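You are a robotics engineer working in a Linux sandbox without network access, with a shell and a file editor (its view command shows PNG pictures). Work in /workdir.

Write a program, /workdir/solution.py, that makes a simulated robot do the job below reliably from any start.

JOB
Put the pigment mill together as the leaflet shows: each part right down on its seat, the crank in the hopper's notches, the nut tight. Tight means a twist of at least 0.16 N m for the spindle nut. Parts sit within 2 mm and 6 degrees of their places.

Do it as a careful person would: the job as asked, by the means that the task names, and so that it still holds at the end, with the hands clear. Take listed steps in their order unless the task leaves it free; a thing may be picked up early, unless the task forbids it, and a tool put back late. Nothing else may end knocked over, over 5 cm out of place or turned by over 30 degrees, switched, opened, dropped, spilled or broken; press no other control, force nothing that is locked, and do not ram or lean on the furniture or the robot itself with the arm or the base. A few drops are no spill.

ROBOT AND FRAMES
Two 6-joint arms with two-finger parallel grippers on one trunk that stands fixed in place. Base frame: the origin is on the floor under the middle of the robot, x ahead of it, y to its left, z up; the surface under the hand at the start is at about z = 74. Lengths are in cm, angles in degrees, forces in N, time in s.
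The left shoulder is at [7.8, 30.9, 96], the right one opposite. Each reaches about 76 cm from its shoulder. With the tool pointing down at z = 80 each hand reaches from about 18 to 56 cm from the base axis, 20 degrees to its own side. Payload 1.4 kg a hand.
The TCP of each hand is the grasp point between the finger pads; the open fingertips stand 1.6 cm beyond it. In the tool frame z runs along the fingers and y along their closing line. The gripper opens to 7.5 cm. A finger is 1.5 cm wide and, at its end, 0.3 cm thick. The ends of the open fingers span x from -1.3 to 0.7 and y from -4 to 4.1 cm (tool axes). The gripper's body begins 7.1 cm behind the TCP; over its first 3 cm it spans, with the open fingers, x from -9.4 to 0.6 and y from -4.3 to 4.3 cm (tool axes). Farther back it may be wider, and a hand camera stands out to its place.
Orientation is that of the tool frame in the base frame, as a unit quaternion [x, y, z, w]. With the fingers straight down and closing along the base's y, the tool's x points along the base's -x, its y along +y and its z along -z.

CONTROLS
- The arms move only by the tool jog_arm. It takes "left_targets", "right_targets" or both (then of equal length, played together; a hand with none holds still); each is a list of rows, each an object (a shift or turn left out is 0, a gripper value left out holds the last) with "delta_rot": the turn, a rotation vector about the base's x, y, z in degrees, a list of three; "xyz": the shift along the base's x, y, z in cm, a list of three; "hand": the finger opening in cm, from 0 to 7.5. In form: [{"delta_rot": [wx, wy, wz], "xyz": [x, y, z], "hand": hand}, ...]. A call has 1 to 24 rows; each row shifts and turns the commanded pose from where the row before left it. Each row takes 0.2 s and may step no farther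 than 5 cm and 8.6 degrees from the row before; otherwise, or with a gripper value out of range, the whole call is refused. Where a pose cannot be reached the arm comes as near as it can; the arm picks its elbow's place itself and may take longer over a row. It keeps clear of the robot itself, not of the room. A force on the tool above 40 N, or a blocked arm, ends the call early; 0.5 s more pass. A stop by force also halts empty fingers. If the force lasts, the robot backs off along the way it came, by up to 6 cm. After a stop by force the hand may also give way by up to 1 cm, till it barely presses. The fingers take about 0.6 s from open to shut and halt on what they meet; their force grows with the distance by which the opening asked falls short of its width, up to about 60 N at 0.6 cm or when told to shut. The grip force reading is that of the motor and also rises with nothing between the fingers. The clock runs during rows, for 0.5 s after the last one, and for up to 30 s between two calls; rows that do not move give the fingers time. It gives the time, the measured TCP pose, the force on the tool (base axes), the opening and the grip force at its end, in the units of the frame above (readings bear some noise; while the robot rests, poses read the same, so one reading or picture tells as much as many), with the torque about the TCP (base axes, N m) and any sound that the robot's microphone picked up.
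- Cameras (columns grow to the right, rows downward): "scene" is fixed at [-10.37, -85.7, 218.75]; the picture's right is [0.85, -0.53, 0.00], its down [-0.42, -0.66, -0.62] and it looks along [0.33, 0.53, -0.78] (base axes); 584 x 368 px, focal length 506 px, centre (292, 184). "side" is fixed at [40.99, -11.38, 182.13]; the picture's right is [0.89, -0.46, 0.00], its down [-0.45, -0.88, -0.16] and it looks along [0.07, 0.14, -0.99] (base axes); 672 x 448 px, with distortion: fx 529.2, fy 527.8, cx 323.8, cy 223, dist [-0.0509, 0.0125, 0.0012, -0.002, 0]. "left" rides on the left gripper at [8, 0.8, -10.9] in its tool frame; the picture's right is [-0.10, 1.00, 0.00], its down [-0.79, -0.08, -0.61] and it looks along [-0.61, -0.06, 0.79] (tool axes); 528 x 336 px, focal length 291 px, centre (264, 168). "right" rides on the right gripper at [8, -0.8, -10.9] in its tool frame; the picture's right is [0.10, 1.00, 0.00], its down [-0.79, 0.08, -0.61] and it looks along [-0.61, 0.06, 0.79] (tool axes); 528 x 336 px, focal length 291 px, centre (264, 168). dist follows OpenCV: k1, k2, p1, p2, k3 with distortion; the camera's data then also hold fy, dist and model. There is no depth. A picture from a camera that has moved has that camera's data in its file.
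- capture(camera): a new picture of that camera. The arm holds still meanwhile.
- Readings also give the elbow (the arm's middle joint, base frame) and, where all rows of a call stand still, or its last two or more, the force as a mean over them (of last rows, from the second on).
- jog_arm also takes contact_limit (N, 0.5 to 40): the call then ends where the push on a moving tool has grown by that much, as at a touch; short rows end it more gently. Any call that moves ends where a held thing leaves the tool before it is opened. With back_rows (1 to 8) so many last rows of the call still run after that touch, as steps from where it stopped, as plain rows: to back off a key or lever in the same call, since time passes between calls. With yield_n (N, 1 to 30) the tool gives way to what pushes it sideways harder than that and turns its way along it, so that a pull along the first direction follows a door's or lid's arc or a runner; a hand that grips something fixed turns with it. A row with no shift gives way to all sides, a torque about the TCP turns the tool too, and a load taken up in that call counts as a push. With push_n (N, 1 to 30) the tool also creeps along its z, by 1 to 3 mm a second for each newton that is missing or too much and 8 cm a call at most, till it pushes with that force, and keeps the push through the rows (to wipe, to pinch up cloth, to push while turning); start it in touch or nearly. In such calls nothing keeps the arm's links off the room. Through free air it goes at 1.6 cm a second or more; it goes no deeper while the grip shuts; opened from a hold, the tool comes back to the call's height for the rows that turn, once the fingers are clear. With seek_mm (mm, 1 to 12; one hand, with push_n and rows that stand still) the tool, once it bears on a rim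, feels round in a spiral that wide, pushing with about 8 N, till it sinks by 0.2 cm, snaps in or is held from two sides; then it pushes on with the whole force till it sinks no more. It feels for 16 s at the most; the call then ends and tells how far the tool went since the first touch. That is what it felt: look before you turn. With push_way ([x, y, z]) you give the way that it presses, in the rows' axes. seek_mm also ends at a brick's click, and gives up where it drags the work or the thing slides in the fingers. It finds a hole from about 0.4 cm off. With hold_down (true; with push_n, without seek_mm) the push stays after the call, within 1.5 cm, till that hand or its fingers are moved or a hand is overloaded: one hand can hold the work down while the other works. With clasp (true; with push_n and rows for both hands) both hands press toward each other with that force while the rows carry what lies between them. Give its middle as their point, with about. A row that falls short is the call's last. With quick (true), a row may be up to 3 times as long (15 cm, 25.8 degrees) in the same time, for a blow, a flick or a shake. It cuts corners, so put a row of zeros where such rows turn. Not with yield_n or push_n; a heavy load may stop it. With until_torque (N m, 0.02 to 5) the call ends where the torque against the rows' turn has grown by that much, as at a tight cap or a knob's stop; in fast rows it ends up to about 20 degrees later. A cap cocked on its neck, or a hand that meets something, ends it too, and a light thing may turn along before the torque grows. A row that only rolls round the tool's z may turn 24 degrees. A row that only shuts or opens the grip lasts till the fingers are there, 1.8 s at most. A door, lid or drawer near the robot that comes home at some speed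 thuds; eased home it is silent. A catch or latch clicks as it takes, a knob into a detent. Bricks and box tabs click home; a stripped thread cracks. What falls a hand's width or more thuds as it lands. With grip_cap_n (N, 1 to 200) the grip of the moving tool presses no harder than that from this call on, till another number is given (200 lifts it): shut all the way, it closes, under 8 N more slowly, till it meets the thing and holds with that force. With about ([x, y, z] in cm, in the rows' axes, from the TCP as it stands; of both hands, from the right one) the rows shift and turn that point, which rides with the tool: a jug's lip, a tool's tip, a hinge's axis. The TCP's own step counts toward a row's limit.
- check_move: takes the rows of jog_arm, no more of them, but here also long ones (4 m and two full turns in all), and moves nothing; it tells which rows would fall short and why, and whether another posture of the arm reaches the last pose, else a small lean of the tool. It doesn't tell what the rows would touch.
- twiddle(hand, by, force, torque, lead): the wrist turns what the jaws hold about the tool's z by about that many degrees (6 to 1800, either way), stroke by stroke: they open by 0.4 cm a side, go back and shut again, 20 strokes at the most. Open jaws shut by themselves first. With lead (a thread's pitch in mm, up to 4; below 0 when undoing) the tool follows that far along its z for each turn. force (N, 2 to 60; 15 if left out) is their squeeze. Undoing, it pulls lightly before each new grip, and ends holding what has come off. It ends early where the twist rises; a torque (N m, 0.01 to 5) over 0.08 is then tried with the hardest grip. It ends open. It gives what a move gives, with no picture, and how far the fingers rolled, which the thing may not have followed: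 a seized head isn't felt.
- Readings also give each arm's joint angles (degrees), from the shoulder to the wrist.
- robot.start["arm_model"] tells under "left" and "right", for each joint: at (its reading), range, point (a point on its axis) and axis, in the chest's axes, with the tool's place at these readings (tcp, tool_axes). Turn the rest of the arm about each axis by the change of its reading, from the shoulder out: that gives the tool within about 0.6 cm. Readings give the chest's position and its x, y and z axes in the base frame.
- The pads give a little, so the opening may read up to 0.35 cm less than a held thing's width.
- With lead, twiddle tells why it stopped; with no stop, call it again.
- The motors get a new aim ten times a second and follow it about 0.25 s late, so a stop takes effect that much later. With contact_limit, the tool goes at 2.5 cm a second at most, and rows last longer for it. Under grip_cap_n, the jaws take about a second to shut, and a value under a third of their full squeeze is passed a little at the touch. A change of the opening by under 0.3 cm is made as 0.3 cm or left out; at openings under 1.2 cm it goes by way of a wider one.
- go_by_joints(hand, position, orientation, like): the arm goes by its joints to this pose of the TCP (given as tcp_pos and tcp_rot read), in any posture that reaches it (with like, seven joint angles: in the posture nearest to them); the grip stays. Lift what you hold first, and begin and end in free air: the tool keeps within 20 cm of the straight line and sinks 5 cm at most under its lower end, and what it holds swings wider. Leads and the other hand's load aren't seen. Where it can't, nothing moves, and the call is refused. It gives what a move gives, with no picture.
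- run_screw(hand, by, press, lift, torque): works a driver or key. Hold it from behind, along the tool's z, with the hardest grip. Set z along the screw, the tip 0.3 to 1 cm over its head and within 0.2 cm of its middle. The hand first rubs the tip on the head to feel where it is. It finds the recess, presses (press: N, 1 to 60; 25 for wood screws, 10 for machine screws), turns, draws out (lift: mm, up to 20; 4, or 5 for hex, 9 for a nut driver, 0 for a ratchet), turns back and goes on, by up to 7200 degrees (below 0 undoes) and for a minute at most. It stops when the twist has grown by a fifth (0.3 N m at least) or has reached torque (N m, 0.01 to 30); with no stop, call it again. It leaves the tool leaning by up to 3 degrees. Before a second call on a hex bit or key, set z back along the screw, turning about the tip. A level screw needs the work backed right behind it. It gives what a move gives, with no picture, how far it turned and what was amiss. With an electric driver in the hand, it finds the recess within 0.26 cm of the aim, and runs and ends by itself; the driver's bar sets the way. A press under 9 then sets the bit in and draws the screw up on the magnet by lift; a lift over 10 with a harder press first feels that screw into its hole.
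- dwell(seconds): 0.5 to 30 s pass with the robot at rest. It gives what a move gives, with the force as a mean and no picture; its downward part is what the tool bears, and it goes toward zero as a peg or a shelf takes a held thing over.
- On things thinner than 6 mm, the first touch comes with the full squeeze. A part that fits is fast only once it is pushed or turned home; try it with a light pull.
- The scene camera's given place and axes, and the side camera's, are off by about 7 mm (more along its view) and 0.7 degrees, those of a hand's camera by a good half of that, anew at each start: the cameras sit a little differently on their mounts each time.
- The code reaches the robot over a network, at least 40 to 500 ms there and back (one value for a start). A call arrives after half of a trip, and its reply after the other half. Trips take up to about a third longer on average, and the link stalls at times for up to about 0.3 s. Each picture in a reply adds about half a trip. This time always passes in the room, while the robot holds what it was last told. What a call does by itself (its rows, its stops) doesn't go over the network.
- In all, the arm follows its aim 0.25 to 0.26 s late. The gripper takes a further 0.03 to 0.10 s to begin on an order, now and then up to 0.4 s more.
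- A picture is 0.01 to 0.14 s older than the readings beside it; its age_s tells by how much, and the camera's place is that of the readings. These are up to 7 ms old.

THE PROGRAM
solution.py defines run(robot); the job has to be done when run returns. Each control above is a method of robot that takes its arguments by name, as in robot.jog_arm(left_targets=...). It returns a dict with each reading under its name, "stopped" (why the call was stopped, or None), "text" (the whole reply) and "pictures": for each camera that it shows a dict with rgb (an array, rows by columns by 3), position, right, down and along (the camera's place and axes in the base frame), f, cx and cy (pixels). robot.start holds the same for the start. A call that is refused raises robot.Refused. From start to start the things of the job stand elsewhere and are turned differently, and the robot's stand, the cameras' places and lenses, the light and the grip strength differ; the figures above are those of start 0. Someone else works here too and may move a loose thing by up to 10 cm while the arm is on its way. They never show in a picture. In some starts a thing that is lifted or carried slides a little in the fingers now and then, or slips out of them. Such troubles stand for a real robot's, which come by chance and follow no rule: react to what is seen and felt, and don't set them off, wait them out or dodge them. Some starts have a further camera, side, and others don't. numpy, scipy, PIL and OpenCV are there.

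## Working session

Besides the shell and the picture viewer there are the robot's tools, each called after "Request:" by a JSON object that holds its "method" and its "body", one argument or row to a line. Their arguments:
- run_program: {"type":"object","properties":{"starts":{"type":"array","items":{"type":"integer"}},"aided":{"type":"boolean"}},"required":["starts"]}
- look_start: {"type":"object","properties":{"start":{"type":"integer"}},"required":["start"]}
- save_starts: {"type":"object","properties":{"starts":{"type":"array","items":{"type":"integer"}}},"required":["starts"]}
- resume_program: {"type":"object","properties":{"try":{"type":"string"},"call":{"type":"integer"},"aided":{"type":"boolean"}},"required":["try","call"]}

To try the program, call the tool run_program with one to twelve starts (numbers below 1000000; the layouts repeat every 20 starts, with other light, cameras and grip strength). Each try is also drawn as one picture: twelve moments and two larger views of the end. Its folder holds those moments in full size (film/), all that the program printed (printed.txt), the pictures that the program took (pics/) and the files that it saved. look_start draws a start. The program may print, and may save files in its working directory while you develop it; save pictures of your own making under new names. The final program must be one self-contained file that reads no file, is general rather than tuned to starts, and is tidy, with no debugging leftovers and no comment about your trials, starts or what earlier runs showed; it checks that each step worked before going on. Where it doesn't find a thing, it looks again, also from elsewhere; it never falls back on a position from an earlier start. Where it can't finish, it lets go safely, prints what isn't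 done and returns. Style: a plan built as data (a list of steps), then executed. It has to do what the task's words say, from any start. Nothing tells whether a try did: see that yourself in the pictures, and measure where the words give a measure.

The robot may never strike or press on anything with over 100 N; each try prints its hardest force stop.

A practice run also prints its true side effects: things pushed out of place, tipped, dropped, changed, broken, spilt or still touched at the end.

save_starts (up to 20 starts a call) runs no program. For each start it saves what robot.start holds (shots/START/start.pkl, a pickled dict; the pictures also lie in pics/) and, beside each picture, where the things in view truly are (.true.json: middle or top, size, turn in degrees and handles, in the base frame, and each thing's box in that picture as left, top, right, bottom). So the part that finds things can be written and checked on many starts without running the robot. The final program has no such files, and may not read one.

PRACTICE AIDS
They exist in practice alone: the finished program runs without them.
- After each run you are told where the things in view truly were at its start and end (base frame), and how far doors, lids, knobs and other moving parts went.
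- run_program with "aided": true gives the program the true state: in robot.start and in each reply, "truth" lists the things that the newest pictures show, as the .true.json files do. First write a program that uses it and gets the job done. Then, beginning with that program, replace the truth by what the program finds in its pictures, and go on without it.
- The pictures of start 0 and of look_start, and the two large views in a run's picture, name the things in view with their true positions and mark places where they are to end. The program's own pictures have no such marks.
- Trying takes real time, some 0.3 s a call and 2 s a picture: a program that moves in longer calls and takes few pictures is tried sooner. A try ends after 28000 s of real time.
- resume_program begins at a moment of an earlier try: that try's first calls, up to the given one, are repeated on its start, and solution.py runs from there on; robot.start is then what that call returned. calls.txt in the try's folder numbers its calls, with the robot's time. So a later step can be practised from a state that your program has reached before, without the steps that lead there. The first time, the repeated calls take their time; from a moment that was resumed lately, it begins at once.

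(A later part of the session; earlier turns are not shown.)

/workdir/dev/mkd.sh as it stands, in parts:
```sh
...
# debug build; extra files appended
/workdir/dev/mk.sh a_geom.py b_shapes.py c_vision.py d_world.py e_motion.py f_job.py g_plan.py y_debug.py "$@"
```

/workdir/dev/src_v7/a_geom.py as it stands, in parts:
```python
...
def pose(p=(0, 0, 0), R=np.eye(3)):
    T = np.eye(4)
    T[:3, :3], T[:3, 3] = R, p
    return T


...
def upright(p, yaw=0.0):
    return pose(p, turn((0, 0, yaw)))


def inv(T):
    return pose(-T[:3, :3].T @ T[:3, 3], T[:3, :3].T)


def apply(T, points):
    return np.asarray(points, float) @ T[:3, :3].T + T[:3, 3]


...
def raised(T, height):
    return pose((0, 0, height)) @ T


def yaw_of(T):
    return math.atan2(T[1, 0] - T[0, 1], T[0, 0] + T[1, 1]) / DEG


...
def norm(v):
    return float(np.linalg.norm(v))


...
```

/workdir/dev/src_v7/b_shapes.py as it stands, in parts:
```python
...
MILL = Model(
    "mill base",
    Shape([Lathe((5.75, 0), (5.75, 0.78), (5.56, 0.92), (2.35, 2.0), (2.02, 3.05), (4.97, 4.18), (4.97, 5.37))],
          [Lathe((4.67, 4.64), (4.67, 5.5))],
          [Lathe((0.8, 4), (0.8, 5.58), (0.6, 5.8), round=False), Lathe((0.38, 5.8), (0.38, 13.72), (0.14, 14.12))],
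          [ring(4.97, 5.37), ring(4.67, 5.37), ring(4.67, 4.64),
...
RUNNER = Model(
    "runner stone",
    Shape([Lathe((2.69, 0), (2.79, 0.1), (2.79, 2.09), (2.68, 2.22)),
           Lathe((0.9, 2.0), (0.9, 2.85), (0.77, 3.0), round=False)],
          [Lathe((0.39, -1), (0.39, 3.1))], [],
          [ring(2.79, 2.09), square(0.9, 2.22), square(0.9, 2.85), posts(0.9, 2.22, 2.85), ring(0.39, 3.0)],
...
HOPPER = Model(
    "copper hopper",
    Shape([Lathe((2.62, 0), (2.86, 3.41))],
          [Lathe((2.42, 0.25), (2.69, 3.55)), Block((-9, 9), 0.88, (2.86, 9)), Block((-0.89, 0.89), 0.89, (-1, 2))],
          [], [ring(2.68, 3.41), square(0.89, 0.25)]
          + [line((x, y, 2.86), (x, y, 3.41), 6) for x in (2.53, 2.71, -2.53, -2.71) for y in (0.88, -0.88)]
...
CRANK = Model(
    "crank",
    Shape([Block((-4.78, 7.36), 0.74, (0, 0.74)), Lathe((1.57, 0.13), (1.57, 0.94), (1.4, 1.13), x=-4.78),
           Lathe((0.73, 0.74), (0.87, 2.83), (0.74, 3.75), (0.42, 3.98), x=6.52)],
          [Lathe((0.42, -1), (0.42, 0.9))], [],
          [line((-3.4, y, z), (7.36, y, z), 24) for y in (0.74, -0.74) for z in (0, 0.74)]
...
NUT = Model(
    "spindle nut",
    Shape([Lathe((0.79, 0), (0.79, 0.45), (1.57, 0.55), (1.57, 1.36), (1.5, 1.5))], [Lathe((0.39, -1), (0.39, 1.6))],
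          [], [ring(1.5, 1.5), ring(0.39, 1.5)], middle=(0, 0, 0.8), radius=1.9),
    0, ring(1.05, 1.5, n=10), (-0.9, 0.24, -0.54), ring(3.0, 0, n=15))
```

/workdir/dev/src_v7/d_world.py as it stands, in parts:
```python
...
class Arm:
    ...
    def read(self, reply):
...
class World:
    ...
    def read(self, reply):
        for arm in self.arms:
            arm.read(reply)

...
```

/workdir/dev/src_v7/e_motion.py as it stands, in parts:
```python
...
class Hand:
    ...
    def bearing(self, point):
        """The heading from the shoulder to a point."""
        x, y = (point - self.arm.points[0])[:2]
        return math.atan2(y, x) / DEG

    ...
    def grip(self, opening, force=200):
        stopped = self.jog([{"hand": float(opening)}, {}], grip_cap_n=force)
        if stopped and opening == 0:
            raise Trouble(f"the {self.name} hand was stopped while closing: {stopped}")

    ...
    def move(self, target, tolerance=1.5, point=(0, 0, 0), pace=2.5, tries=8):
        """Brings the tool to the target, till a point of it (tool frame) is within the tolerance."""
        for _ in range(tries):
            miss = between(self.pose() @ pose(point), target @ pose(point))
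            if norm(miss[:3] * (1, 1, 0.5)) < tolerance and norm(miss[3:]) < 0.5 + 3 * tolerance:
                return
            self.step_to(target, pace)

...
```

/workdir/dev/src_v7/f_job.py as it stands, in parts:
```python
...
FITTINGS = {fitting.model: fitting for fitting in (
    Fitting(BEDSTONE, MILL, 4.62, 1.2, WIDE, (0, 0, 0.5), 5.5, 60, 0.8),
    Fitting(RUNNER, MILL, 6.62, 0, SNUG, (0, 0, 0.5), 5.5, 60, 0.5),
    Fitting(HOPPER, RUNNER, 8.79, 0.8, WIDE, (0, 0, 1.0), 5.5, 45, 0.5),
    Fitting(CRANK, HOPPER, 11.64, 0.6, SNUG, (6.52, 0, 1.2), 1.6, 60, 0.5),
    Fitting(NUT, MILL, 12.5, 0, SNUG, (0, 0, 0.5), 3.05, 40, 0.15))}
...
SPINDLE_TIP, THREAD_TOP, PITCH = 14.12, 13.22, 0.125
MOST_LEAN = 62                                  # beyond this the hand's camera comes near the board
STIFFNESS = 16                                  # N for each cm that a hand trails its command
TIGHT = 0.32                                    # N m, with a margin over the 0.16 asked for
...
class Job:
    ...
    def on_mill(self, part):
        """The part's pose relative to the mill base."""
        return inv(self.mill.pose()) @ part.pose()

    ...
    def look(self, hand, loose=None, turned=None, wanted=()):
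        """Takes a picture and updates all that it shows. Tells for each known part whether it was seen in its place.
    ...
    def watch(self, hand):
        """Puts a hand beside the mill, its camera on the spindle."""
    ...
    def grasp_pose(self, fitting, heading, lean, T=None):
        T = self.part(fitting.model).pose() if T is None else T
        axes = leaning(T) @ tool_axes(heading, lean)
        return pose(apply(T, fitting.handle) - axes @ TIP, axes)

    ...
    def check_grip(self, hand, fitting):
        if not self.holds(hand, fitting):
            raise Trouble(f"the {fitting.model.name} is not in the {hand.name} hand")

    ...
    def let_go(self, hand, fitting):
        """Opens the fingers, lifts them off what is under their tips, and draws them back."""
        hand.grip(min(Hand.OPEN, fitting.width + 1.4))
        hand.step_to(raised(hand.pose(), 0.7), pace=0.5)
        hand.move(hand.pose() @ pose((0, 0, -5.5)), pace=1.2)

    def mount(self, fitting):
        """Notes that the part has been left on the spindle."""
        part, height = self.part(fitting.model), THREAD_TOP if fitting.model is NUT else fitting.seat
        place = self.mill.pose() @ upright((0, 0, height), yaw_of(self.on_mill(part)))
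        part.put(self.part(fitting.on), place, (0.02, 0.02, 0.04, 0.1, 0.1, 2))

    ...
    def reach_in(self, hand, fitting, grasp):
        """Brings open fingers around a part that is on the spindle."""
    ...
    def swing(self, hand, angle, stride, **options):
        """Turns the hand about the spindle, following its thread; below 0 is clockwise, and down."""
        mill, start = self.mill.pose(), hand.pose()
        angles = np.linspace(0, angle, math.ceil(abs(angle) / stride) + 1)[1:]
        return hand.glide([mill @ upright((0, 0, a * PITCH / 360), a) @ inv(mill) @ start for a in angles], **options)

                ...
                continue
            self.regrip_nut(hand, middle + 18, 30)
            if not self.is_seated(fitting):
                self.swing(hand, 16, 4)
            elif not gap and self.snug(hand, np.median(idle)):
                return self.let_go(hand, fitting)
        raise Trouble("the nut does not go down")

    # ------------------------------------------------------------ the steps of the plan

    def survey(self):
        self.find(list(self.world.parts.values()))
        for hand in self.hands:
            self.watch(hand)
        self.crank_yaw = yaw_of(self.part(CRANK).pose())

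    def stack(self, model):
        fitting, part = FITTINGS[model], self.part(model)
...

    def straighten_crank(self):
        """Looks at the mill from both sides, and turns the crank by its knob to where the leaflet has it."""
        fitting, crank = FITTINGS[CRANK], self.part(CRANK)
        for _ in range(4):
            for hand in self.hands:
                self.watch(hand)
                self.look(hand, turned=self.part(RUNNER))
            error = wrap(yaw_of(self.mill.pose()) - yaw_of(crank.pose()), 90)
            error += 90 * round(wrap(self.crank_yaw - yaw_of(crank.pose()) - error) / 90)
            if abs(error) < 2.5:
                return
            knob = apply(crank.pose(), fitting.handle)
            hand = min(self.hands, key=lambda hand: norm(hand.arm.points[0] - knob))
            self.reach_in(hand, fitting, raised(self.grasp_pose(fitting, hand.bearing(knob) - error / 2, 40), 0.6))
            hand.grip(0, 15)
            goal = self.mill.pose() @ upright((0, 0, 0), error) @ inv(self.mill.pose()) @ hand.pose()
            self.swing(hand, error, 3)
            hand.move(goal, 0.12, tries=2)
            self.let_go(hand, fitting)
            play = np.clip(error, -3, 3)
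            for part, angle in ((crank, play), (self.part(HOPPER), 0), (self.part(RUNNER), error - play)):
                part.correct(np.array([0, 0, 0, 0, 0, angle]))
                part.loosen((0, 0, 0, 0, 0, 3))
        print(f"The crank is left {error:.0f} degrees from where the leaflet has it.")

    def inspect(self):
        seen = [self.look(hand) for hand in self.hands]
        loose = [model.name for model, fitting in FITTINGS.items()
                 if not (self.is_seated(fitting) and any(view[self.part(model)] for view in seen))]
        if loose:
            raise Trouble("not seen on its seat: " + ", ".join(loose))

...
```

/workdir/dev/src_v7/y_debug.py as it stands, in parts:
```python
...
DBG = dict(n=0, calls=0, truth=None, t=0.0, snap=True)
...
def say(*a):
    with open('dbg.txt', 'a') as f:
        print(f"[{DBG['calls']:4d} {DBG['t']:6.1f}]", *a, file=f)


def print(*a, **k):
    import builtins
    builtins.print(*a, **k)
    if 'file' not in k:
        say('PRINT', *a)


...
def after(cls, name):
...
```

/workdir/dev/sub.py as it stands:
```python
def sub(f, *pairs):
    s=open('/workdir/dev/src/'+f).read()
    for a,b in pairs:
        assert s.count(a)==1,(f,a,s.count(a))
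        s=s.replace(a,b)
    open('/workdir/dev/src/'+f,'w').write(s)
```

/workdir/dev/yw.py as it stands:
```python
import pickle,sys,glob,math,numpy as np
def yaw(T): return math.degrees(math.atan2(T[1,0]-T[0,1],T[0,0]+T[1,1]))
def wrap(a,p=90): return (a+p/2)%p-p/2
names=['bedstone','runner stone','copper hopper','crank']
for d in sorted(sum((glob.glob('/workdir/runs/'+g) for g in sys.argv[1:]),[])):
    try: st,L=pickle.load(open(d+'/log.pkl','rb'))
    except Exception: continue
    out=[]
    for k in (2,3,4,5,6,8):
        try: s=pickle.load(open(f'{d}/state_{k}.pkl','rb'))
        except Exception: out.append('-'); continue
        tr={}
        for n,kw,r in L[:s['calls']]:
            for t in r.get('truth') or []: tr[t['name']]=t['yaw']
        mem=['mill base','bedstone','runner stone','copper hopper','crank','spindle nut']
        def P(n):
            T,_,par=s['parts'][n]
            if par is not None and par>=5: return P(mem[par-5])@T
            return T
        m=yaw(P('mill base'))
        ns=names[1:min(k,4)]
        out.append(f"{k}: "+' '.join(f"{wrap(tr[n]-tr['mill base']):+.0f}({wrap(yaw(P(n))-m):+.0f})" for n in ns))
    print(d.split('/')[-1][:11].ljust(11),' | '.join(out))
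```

```bash
cd /workdir/dev; python3 - <<'E'
from sub import sub
s=open('src/f_job.py').read()
a=s.index("    def straighten_crank(self):"); b=s.index("    def inspect(self):")
s=s[:a]+'''    def straighten_crank(self):
        for _ in range(4):
            error, lag = self.crank_error()
            if abs(error) < 2 and abs(lag) < 3.5:
                return
            knob = apply(self.part(CRANK).pose(), FITTINGS[CRANK].handle)
            hand = min(self.hands, key=lambda hand: norm(hand.arm.points[0] - knob))
            try:
                self.turn_crank(hand, hand.bearing(knob) - error / 2, error, math.copysign(BACKLASH, error + lag))
            except Trouble as trouble:
                print(f"Trouble with the crank: {trouble}.")
            self.let_go(hand, FITTINGS[CRANK])
        print(f"The crank is left {self.crank_error()[0]:.0f} degrees from where the leaflet has it.")

'''+s[b:]
open('src/f_job.py','w').write(s)
sub('f_job.py',
('''    # ------------------------------------------------------------ the steps of the plan
''','''    # ------------------------------------------------------------ turning the crank

    def crank_error(self):
        """Looks from both sides. Returns the turns that bring crank and runner to where the leaflet has them."""
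        for hand in self.hands:
            self.watch(hand)
            self.look(hand, turned=self.part(RUNNER))
        mill, runner, crank = (yaw_of(self.part(model).pose()) for model in (MILL, RUNNER, CRANK))
        return wrap(self.crank_yaw + wrap(mill - self.crank_yaw, 90) - crank), wrap(mill - runner, 90)

    def turn_crank(self, hand, heading, angle, beyond):
        """Turns the crank by its knob: first beyond the angle, to take hopper and runner along, then back."""
        fitting = FITTINGS[CRANK]
        self.reach_in(hand, fitting, raised(self.grasp_pose(fitting, heading, 40), 0.6))
        hand.grip(0, 15)
        self.check_grip(hand, fitting)
        start, yaw = inv(self.mill.pose()) @ hand.pose(), yaw_of(self.on_mill(self.part(CRANK)))
        for stroke, reached in ((angle + beyond, angle + beyond), (-beyond, angle)):
            self.swing(hand, stroke, 3)
            hand.move(self.mill.pose() @ upright((0, 0, 0), reached) @ start, 0.12, tries=2)
        for model in (RUNNER, HOPPER, CRANK):
            self.mount(FITTINGS[model], yaw + angle)

    # ------------------------------------------------------------ the steps of the plan
'''),
('''    def mount(self, fitting):
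        """Notes that the part has been left on the spindle."""
        part, height = self.part(fitting.model), THREAD_TOP if fitting.model is NUT else fitting.seat
        place = self.mill.pose() @ upright((0, 0, height), yaw_of(self.on_mill(part)))
''','''    def mount(self, fitting, yaw=None):
        """Notes that the part has been left on the spindle, as it is turned now or at the yaw given."""
        part, height = self.part(fitting.model), THREAD_TOP if fitting.model is NUT else fitting.seat
        place = self.mill.pose() @ upright((0, 0, height), yaw_of(self.on_mill(part)) if yaw is None else yaw)
'''),
('''STIFFNESS = 16 ''','''BACKLASH = 4                                    # the runner lags so far behind the crank
STIFFNESS = 16 '''))
E
cat > src/z_yaw.py <<'E'

RNG = [None]
plain_final = Job.final_yaws
ST = {}


def s_final(job, fitting):
    r = plain_final(job, fitting)
    return r + ST['off'] if fitting.model is RUNNER else r


@after(Job, 'crank_error')
def _(job, r):
    say('CRANKERR', np.array(r), {t['name'][:4]: t['yaw'] for t in DBG['truth'] or []})


Job.final_yaws = s_final
dbg_run = run


def run(robot):
    rng = np.random.default_rng(int(abs(sum(robot.start['left_tcp_pos'])) * 100))
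    ST['off'] = rng.choice([-1, 1]) * rng.choice([3, 4, 6, 9, 14])
    say('OFFSET', ST['off'])
    dbg_run(robot)
E
./mkd.sh z_yaw.py; awk 'length>120{print FILENAME": "FNR": "length}' src/[a-g]_*.py
```

```text
1791 solution.py
```

Request:
{"method": "run_program", "body": {
  "starts": [113,121,123,120,118,62,63,64,65,66,67,68],
  "aided": true
}}

```text
start 113: the program ran to its end; ended at 1126 s after 778 calls; force stops 0; side effects: none; picture: runs/023_start113/film.png
truly, at the start (base frame, cm): bedstone middle [52.0, 15.0, 76.3], turned -70.0 degrees; runner stone middle [52.0, -18.5, 76.8], turned -55.0 degrees; copper hopper middle [52.8, 25.5, 77.0], turned -30.0 degrees; crank middle [59.8, -29.0, 78.1], turned -90.0 degrees; spindle nut middle [51.4, -29.0, 76.0], turned -90.0 degrees
truly, at the end (base frame, cm): bedstone middle [54.6, -1.9, 80.9], turned -89.0 degrees; runner stone middle [54.6, -2.0, 83.4], turned -85.0 degrees; copper hopper middle [54.6, -2.0, 85.8], turned -86.0 degrees; crank middle [54.7, -2.4, 88.9], turned -84.0 degrees; spindle nut middle [54.6, -1.9, 88.5], turned -80.0 degrees; mill base middle [54.6, -1.9, 82.3], turned -91.0 degrees; kit board middle [57.8, -2.0, 75.0], turned -90.0 degrees
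Trouble with the spindle nut: lost sight of the nut.
The mill is put together.

start 121: the program ran to its end; ended at 978 s after 851 calls; force stops 0; side effects: none; picture: runs/023_start121/film.png
truly, at the start (base frame, cm): bedstone middle [52.0, 15.0, 76.3], turned -70.0 degrees; runner stone middle [52.0, -18.5, 76.8], turned -55.0 degrees; copper hopper middle [52.8, 25.5, 77.0], turned -30.0 degrees; crank middle [59.8, -29.0, 78.1], turned -90.0 degrees; spindle nut middle [51.4, -29.0, 76.0], turned -90.0 degrees
truly, at the end (base frame, cm): bedstone middle [54.5, -2.1, 80.9], turned -90.0 degrees; runner stone middle [54.4, -2.0, 83.4], turned -1.0 degrees; copper hopper middle [54.4, -1.9, 85.8], turned -91.0 degrees; crank middle [54.4, -2.6, 88.9], turned -91.0 degrees; spindle nut middle [54.5, -2.0, 88.4], turned 1.0 degrees; mill base middle [54.5, -2.0, 82.3], turned -90.0 degrees; kit board middle [57.8, -2.0, 75.0], turned -90.0 degrees
Trouble with the spindle nut: the right hand was stopped: stopped in row 7 (right hand): the held thing left the tool; the commanded pose is now the measured one.
Trouble with the spindle nut: lost sight of the nut.
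Trouble with the spindle nut: the spindle nut is not in the right hand.
Trouble with the spindle nut: cannot find the spindle nut.
Trouble with the spindle nut: cannot find the spindle nut.
Trouble with the spindle nut: cannot find the spindle nut.
Trouble with the spindle nut: cannot find the spindle nut.
Trouble with the spindle nut: cannot find the spindle nut.
Trouble with the spindle nut: cannot find the spindle nut.
Stopped: gave up on the spindle nut. Not done: tighten the nut; check that all parts sit right.

start 123: the program ran to its end; ended at 942 s after 716 calls; force stops 0; side effects: none; picture: runs/023_start123/film.png
truly, at the start (base frame, cm): bedstone middle [52.0, 15.0, 76.3], turned -70.0 degrees; runner stone middle [52.0, -18.5, 76.8], turned -55.0 degrees; copper hopper middle [52.8, 25.5, 77.0], turned -30.0 degrees; crank middle [59.8, -29.0, 78.1], turned -90.0 degrees; spindle nut middle [51.4, -29.0, 76.0], turned -90.0 degrees
truly, at the end (base frame, cm): bedstone middle [54.5, -2.0, 80.9], turned -91.0 degrees; runner stone middle [54.5, -1.9, 83.4], turned 1.0 degrees; copper hopper middle [54.5, -1.9, 85.8], turned -86.0 degrees; crank middle [54.6, -2.5, 88.9], turned -84.0 degrees; spindle nut middle [54.5, -1.9, 88.5], turned -82.0 degrees; mill base middle [54.5, -1.9, 82.3], turned -91.0 degrees; kit board middle [57.8, -2.0, 75.0], turned -90.0 degrees
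The mill is put together.

start 120: the program ran to its end; ended at 939 s after 736 calls; force stops 0; side effects: none; picture: runs/023_start120/film.png
truly, at the start (base frame, cm): bedstone middle [52.0, 15.0, 76.3], turned -70.0 degrees; runner stone middle [52.0, -18.5, 76.8], turned -55.0 degrees; copper hopper middle [52.8, 25.5, 77.0], turned -30.0 degrees; crank middle [59.8, -29.0, 78.1], turned -90.0 degrees; spindle nut middle [51.4, -29.0, 76.0], turned -90.0 degrees
truly, at the end (base frame, cm): bedstone middle [54.5, -2.0, 80.9], turned -91.0 degrees; runner stone middle [54.5, -1.9, 83.4], turned -1.0 degrees; copper hopper middle [54.5, -1.9, 85.8], turned -89.0 degrees; crank middle [54.6, -2.4, 88.9], turned -89.0 degrees; spindle nut middle [54.5, -1.9, 88.5], turned -80.0 degrees; mill base middle [54.5, -1.9, 82.3], turned -91.0 degrees; kit board middle [57.8, -2.0, 75.0], turned -90.0 degrees
The mill is put together.

start 118: the program ran to its end; ended at 1040 s after 725 calls; force stops 0; side effects: none; picture: runs/023_start118/film.png
truly, at the start (base frame, cm): bedstone middle [52.0, 15.0, 76.3], turned -70.0 degrees; runner stone middle [52.0, -18.5, 76.8], turned -55.0 degrees; copper hopper middle [52.8, 25.5, 77.0], turned -30.0 degrees; crank middle [59.8, -29.0, 78.1], turned -90.0 degrees; spindle nut middle [51.4, -29.0, 76.0], turned -90.0 degrees; mill base middle [54.4, -2.0, 82.3], turned -90.0 degrees; kit board middle [57.8, -2.0, 75.0], turned -90.0 degrees
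truly, at the end (base frame, cm): bedstone middle [54.5, -2.0, 80.9], turned -93.0 degrees; runner stone middle [54.5, -1.9, 83.4], turned -2.0 degrees; copper hopper middle [54.5, -2.0, 85.8], turned -89.0 degrees; crank middle [54.5, -2.5, 88.9], turned -90.0 degrees; spindle nut middle [54.5, -1.9, 88.5], turned -80.0 degrees; mill base middle [54.5, -1.9, 82.3], turned -91.0 degrees; kit board middle [57.8, -2.0, 75.0], turned -90.0 degrees
The mill is put together.

start 62: the program ran to its end; ended at 1106 s after 746 calls; force stops 0; side effects: none; picture: runs/023_start62/film.png
truly, at the start (base frame, cm): bedstone middle [52.0, 15.0, 76.3], turned -70.0 degrees; runner stone middle [52.0, -18.5, 76.8], turned -55.0 degrees; copper hopper middle [52.8, 25.5, 77.0], turned -30.0 degrees; crank middle [59.8, -29.0, 78.1], turned -90.0 degrees; spindle nut middle [51.4, -29.0, 76.0], turned -90.0 degrees; mill base middle [54.4, -2.0, 82.3], turned -90.0 degrees; kit board middle [57.8, -2.0, 75.0], turned -90.0 degrees
truly, at the end (base frame, cm): bedstone middle [54.7, -2.0, 80.9], turned -94.0 degrees; runner stone middle [54.7, -2.0, 83.4], turned 0.0 degrees; copper hopper middle [54.7, -2.0, 85.8], turned -87.0 degrees; crank middle [54.7, -2.4, 88.9], turned -88.0 degrees; spindle nut middle [54.7, -2.0, 88.5], turned -81.0 degrees; mill base middle [54.7, -2.0, 82.3], turned -91.0 degrees; kit board middle [57.8, -2.0, 75.0], turned -90.0 degrees
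The mill is put together.

start 63: the program ran to its end; ended at 1076 s after 726 calls; force stops 0; side effects: none; picture: runs/023_start63/film.png
truly, at the start (base frame, cm): bedstone middle [52.0, 15.0, 76.3], turned -70.0 degrees; runner stone middle [52.0, -18.5, 76.8], turned -55.0 degrees; copper hopper middle [52.8, 25.5, 77.0], turned -30.0 degrees; crank middle [59.8, -29.0, 78.1], turned -90.0 degrees; spindle nut middle [51.4, -29.0, 76.0], turned -90.0 degrees
truly, at the end (base frame, cm): bedstone middle [54.6, -1.9, 80.9], turned -93.0 degrees; runner stone middle [54.5, -2.0, 83.4], turned -89.0 degrees; copper hopper middle [54.5, -2.0, 85.8], turned -91.0 degrees; crank middle [54.5, -2.5, 88.9], turned -89.0 degrees; spindle nut middle [54.6, -1.9, 88.5], turned -81.0 degrees; mill base middle [54.6, -1.9, 82.3], turned -91.0 degrees; kit board middle [57.8, -2.0, 75.0], turned -90.0 degrees
The mill is put together.

start 64: the program ran to its end; ended at 1114 s after 699 calls; force stops 0; side effects: none; picture: runs/023_start64/film.png
truly, at the start (base frame, cm): bedstone middle [52.0, 15.0, 76.3], turned -70.0 degrees; runner stone middle [52.0, -18.5, 76.8], turned -55.0 degrees; copper hopper middle [52.8, 25.5, 77.0], turned -30.0 degrees; crank middle [59.8, -29.0, 78.1], turned -90.0 degrees; spindle nut middle [51.4, -29.0, 76.0], turned -90.0 degrees
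truly, at the end (base frame, cm): bedstone middle [54.5, -2.0, 80.9], turned -92.0 degrees; runner stone middle [54.5, -2.0, 83.4], turned -88.0 degrees; copper hopper middle [54.5, -2.0, 85.8], turned -90.0 degrees; crank middle [54.5, -2.5, 88.9], turned -88.0 degrees; spindle nut middle [54.5, -1.9, 88.5], turned -81.0 degrees; mill base middle [54.5, -1.9, 82.3], turned -91.0 degrees; kit board middle [57.8, -2.0, 75.0], turned -90.0 degrees
The mill is put together.

start 65: the program ran to its end; ended at 972 s after 706 calls; force stops 0; side effects: none; picture: runs/023_start65/film.png
truly, at the start (base frame, cm): bedstone middle [52.0, 15.0, 76.3], turned -70.0 degrees; runner stone middle [52.0, -18.5, 76.8], turned -55.0 degrees; copper hopper middle [52.8, 25.5, 77.0], turned -30.0 degrees; crank middle [59.8, -29.0, 78.1], turned -90.0 degrees; spindle nut middle [51.4, -29.0, 76.0], turned -90.0 degrees
truly, at the end (base frame, cm): bedstone middle [54.6, -2.0, 80.9], turned -91.0 degrees; runner stone middle [54.6, -1.9, 83.4], turned -2.0 degrees; copper hopper middle [54.6, -1.9, 85.8], turned -88.0 degrees; crank middle [54.6, -2.5, 88.9], turned -89.0 degrees; spindle nut middle [54.5, -1.9, 88.5], turned -81.0 degrees; mill base middle [54.5, -1.9, 82.3], turned -91.0 degrees; kit board middle [57.8, -2.0, 75.0], turned -90.0 degrees
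The mill is put together.

start 66: the program ran to its end; ended at 995 s after 775 calls; force stops 0; side effects: none; picture: runs/023_start66/film.png
truly, at the start (base frame, cm): bedstone middle [52.0, 15.0, 76.3], turned -70.0 degrees; runner stone middle [52.0, -18.5, 76.8], turned -55.0 degrees; copper hopper middle [52.8, 25.5, 77.0], turned -30.0 degrees; crank middle [59.8, -29.0, 78.1], turned -90.0 degrees; spindle nut middle [51.4, -29.0, 76.0], turned -90.0 degrees
truly, at the end (base frame, cm): bedstone middle [54.6, -2.0, 80.9], turned -90.0 degrees; runner stone middle [54.6, -1.9, 83.4], turned -3.0 degrees; copper hopper middle [54.6, -1.9, 85.8], turned -90.0 degrees; crank middle [54.6, -2.5, 88.9], turned -91.0 degrees; spindle nut middle [54.6, -2.0, 88.5], turned -80.0 degrees; mill base middle [54.6, -2.0, 82.3], turned -91.0 degrees; kit board middle [57.8, -2.0, 75.0], turned -90.0 degrees
The mill is put together.

start 67: the program ran to its end; ended at 965 s after 703 calls; force stops 0; side effects: none; picture: runs/023_start67/film.png
truly, at the start (base frame, cm): bedstone middle [52.0, 15.0, 76.3], turned -70.0 degrees; runner stone middle [52.0, -18.5, 76.8], turned -55.0 degrees; copper hopper middle [52.8, 25.5, 77.0], turned -30.0 degrees; crank middle [59.8, -29.0, 78.1], turned -90.0 degrees; spindle nut middle [51.4, -29.0, 76.0], turned -90.0 degrees
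truly, at the end (base frame, cm): bedstone middle [54.5, -2.0, 80.9], turned -89.0 degrees; runner stone middle [54.5, -2.0, 83.4], turned -2.0 degrees; copper hopper middle [54.5, -2.0, 85.8], turned -89.0 degrees; crank middle [54.5, -2.5, 88.9], turned -89.0 degrees; spindle nut middle [54.5, -1.9, 88.5], turned -76.0 degrees; mill base middle [54.5, -1.9, 82.3], turned -91.0 degrees; kit board middle [57.8, -2.0, 75.0], turned -90.0 degrees
The mill is put together.

start 68: the program ran to its end; ended at 937 s after 729 calls; force stops 0; side effects: none; picture: runs/023_start68/film.png
truly, at the start (base frame, cm): bedstone middle [52.0, 15.0, 76.3], turned -70.0 degrees; runner stone middle [52.0, -18.5, 76.8], turned -55.0 degrees; copper hopper middle [52.8, 25.5, 77.0], turned -30.0 degrees; crank middle [59.8, -29.0, 78.1], turned -90.0 degrees; spindle nut middle [51.4, -29.0, 76.0], turned -90.0 degrees
truly, at the end (base frame, cm): bedstone middle [54.5, -2.0, 80.9], turned -91.0 degrees; runner stone middle [54.4, -2.0, 83.4], turned -87.0 degrees; copper hopper middle [54.4, -2.0, 85.8], turned -90.0 degrees; crank middle [54.4, -2.5, 88.9], turned -88.0 degrees; spindle nut middle [54.5, -1.9, 88.5], turned -81.0 degrees; mill base middle [54.5, -1.9, 82.3], turned -91.0 degrees; kit board middle [57.8, -2.0, 75.0], turned -90.0 degrees
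The mill is put together.
```

```bash
cd /workdir; for d in runs/023_*; do echo == $d; grep -h "OFFSET\|CRANKERR\|PRINT" $d/dbg.txt | cut -c1-200; done; python3 dev/yw.py '023*'
```

```text
== runs/023_start113
[   0    0.0] OFFSET 14
[ 647  929.8] PRINT Trouble with the spindle nut: lost sight of the nut.
[ 687  992.3] CRANKERR [-24.54 -21.73] {'beds': -88.0, 'runn': -68.0, 'copp': -65.0, 'cran': -63.0, 'spin': 28.0, 'mill': -90.0, 'kit ': -90.0, 'leaf': -100.0}
[ 712 1027.3] CRANKERR [-0.25 -0.28] {'beds': -89.0, 'runn': -85.0, 'copp': -87.0, 'cran': -87.0, 'spin': 28.0, 'mill': -90.0, 'kit ': -90.0, 'leaf': -100.0}
[ 775 1116.9] PRINT The mill is put together.
== runs/023_start118
[   0    0.0] OFFSET -4
[ 620  878.1] CRANKERR [6.23 6.32] {'beds': -92.0, 'runn': -6.0, 'copp': -98.0, 'cran': -97.0, 'spin': 159.0, 'mill': -90.0, 'kit ': -90.0, 'leaf': -104.0}
[ 643  909.5] CRANKERR [-0.5  -0.62] {'beds': -92.0, 'runn': -1.0, 'copp': -89.0, 'cran': -90.0, 'spin': 159.0, 'mill': -90.0, 'kit ': -90.0, 'leaf': -104.0}
[ 722 1031.3] PRINT The mill is put together.
== runs/023_start120
[   0    0.0] OFFSET -9
[ 644  807.6] CRANKERR [10.98 10.44] {'beds': -91.0, 'runn': -11.0, 'copp': -101.0, 'cran': -101.0, 'spin': 125.0, 'mill': -90.0, 'kit ': -90.0, 'leaf': -89.0}
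[ 669  836.7] CRANKERR [-0.41 -0.48] {'beds': -91.0, 'runn': -1.0, 'copp': -88.0, 'cran': -89.0, 'spin': 125.0, 'mill': -90.0, 'kit ': -90.0, 'leaf': -89.0}
[ 733  931.2] PRINT The mill is put together.
== runs/023_start121
[   0    0.0] OFFSET -9
[ 327  332.8] PRINT Trouble with the spindle nut: the right hand was stopped: stopped in row 7 (right hand): the held thing left the tool; the commanded pose is now the measured one.
[ 405  409.2] PRINT Trouble with the spindle nut: lost sight of the nut.
[ 445  459.5] CRANKERR [9.2  9.72] {'beds': -90.0, 'runn': -10.0, 'copp': -100.0, 'cran': -99.0, 'spin': 50.0, 'mill': -90.0, 'kit ': -90.0, 'leaf': -96.0}
[ 468  485.6] CRANKERR [-0.66 -0.85] {'beds': -90.0, 'runn': -1.0, 'copp': -89.0, 'cran': -88.0, 'spin': 60.0, 'mill': -90.0, 'kit ': -90.0, 'leaf': -96.0}
[ 497  532.5] PRINT Trouble with the spindle nut: the spindle nut is not in the right hand.
[ 562  613.3] PRINT Trouble with the spindle nut: cannot find the spindle nut.
[ 618  683.3] PRINT Trouble with the spindle nut: cannot find the spindle nut.
[ 675  754.7] PRINT Trouble with the spindle nut: cannot find the spindle nut.
[ 732  826.2] PRINT Trouble with the spindle nut: cannot find the spindle nut.
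[ 789  897.4] PRINT Trouble with the spindle nut: cannot find the spindle nut.
[ 847  969.9] PRINT Trouble with the spindle nut: cannot find the spindle nut.
[ 847  969.9] PRINT Stopped: gave up on the spindle nut. Not done: tighten the nut; check that all parts sit right.
== runs/023_start123
[   0    0.0] OFFSET -9
[ 610  784.2] CRANKERR [12.62  9.72] {'beds': -90.0, 'runn': -10.0, 'copp': -102.0, 'cran': -102.0, 'spin': -175.0, 'mill': -90.0, 'kit ': -90.0, 'leaf': -96.0}
[ 636  816.1] CRANKERR [ 0.08 -0.09] {'beds': -90.0, 'runn': -1.0, 'copp': -89.0, 'cran': -90.0, 'spin': -175.0, 'mill': -90.0, 'kit ': -90.0, 'leaf': -96.0}
[ 713  934.7] PRINT The mill is put together.
== runs/023_start62
[   0    0.0] OFFSET -6
[ 644  938.0] CRANKERR [4.35 6.17] {'beds': -94.0, 'runn': -6.0, 'copp': -96.0, 'cran': -95.0, 'spin': 173.0, 'mill': -91.0, 'kit ': -90.0, 'leaf': -91.0}
[ 668  971.9] CRANKERR [-0.72 -0.78] {'beds': -93.0, 'runn': 0.0, 'copp': -87.0, 'cran': -89.0, 'spin': 173.0, 'mill': -91.0, 'kit ': -90.0, 'leaf': -91.0}
[ 743 1097.4] PRINT The mill is put together.
== runs/023_start63
[   0    0.0] OFFSET 9
[ 611  885.0] CRANKERR [-7.48 -8.65] {'beds': -93.0, 'runn': -83.0, 'copp': -83.0, 'cran': -82.0, 'spin': -120.0, 'mill': -90.0, 'kit ': -90.0, 'leaf': -96.0}
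[ 638  921.3] CRANKERR [-0.69 -0.69] {'beds': -93.0, 'runn': -89.0, 'copp': -91.0, 'cran': -89.0, 'spin': -120.0, 'mill': -90.0, 'kit ': -90.0, 'leaf': -96.0}
[ 723 1066.5] PRINT The mill is put together.
== runs/023_start64
[   0    0.0] OFFSET 9
[ 592  917.3] CRANKERR [-8.14 -7.8 ] {'beds': -91.0, 'runn': -82.0, 'copp': -82.0, 'cran': -81.0, 'spin': -99.0, 'mill': -90.0, 'kit ': -90.0, 'leaf': -103.0}
[ 616  953.0] CRANKERR [-0.98 -0.96] {'beds': -91.0, 'runn': -88.0, 'copp': -90.0, 'cran': -88.0, 'spin': -99.0, 'mill': -90.0, 'kit ': -90.0, 'leaf': -103.0}
[ 696 1104.9] PRINT The mill is put together.
== runs/023_start65
[   0    0.0] OFFSET -6
[ 605  817.7] CRANKERR [6.34 6.79] {'beds': -90.0, 'runn': -8.0, 'copp': -98.0, 'cran': -96.0, 'spin': 163.0, 'mill': -90.0, 'kit ': -90.0, 'leaf': -79.0}
[ 627  846.5] CRANKERR [-1.1  -1.15] {'beds': -90.0, 'runn': -1.0, 'copp': -88.0, 'cran': -89.0, 'spin': 163.0, 'mill': -90.0, 'kit ': -90.0, 'leaf': -79.0}
[ 703  964.0] PRINT The mill is put together.
== runs/023_start66
[   0    0.0] OFFSET -14
[ 669  833.2] CRANKERR [16.83 15.33] {'beds': -91.0, 'runn': -16.0, 'copp': -107.0, 'cran': -107.0, 'spin': -115.0, 'mill': -90.0, 'kit ': -90.0, 'leaf': -84.0}
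[ 691  861.4] CRANKERR [0.82 0.55] {'beds': -90.0, 'runn': -3.0, 'copp': -90.0, 'cran': -91.0, 'spin': -115.0, 'mill': -90.0, 'kit ': -90.0, 'leaf': -84.0}
[ 772  987.9] PRINT The mill is put together.
== runs/023_start67
[   0    0.0] OFFSET -6
[ 612  821.7] CRANKERR [3.81 7.09] {'beds': -89.0, 'runn': -6.0, 'copp': -95.0, 'cran': -93.0, 'spin': 172.0, 'mill': -90.0, 'kit ': -90.0, 'leaf': -90.0}
[ 635  851.0] CRANKERR [-0.38 -0.48] {'beds': -89.0, 'runn': -2.0, 'copp': -89.0, 'cran': -89.0, 'spin': 172.0, 'mill': -90.0, 'kit ': -90.0, 'leaf': -90.0}
[ 700  956.4] PRINT The mill is put together.
== runs/023_start68
[   0    0.0] OFFSET 9
[ 611  762.1] CRANKERR [-11.01  -8.06] {'beds': -90.0, 'runn': -82.0, 'copp': -81.0, 'cran': -79.0, 'spin': -123.0, 'mill': -90.0, 'kit ': -90.0, 'leaf': -87.0}
[ 635  790.9] CRANKERR [-0.9  -0.83] {'beds': -90.0, 'runn': -87.0, 'copp': -90.0, 'cran': -88.0, 'spin': -123.0, 'mill': -90.0, 'kit ': -90.0, 'leaf': -87.0}
[ 726  929.0] PRINT The mill is put together.
023_start11 2: +14(+15) | 3: +16(+15) +16(+16) | 4: +16(+15) +16(+15) +18(+18) | 5: +22(+20) +25(+21) +27(+23) | 6: +5(+0) +3(+0) +3(+0) | 8: +6(+1) +5(+1) +7(+1)
023_start11 2: -6(-5) | 3: -6(-6) -8(-7) | 4: -6(-6) -8(-7) -7(-6) | 5: -6(-6) -8(-8) -7(-6) | 6: -1(+1) +1(+1) +0(+1) | 8: -1(+1) +2(+1) +1(+1)
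023_start12 2: -10(-10) | 3: -11(-10) -11(-11) | 4: -11(-10) -11(-11) -10(-11) | 5: -11(-11) -11(-12) -11(-11) | 6: -1(+0) +2(+0) +1(+0) | 8: +0(+0) +2(+0) +2(+0)
023_start12 2: -9(-9) | 3: -10(-9) -10(-10) | 4: -10(-9) -9(-10) -9(-9) | 5: -10(-10) -10(-11) -9(-9) | 6: -1(+1) +1(+1) +2(+1) | -
023_start12 2: -9(-9) | 3: -10(-9) -11(-11) | 4: -10(-9) -12(-11) -12(-12) | 5: -10(-10) -12(-12) -12(-13) | 6: -1(+0) +1(+0) +0(-0) | 8: +2(+3) +5(+3) +7(+3)
023_start62 2: -5(-6) | 3: -5(-6) -5(-6) | 4: -5(-6) -4(-6) -3(-4) | 5: -5(-6) -5(-6) -4(-4) | 6: +1(+1) +4(+1) +2(+1) | 8: +1(+1) +4(+1) +3(+1)
023_start63 2: +8(+9) | 3: +7(+9) +8(+8) | 4: +8(+9) +8(+8) +8(+8) | 5: +7(+8) +7(+7) +8(+7) | 6: +1(+1) -1(+1) +1(+1) | 8: +2(+0) +0(+0) +2(+1)
023_start64 2: +8(+9) | 3: +8(+8) +8(+9) | 4: +9(+8) +8(+8) +9(+9) | 5: +8(+8) +8(+7) +9(+8) | 6: +2(+1) +0(+1) +2(+1) | 8: +3(+1) +1(+1) +3(+1)
023_start65 2: -6(-6) | 3: -7(-7) -7(-7) | 4: -7(-7) -7(-7) -6(-6) | 5: -8(-6) -8(-7) -6(-6) | 6: -1(+1) +2(+1) +1(+1) | 8: -1(+1) +3(+1) +2(+1)
023_start66 2: -15(-14) | 3: -16(-15) -16(-16) | 4: -16(-15) -16(-17) -17(-17) | 5: -16(-15) -17(-17) -17(-17) | 6: -3(-1) +0(-1) -1(-1) | 8: -2(-1) +1(-1) +0(-1)
023_start67 2: -6(-7) | 3: -7(-7) -7(-6) | 4: -6(-7) -5(-7) -3(-3) | 5: -6(-7) -5(-7) -3(-4) | 6: -2(+0) +1(+0) +1(+0) | 8: -1(+0) +2(+0) +2(+0)
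023_start68 2: +8(+9) | 3: +8(+8) +8(+9) | 4: +9(+8) +9(+8) +11(+11) | 5: +8(+8) +9(+8) +11(+11) | 6: +3(+1) +0(+1) +2(+1) | 8: +4(+1) +1(+1) +3(+2)
```

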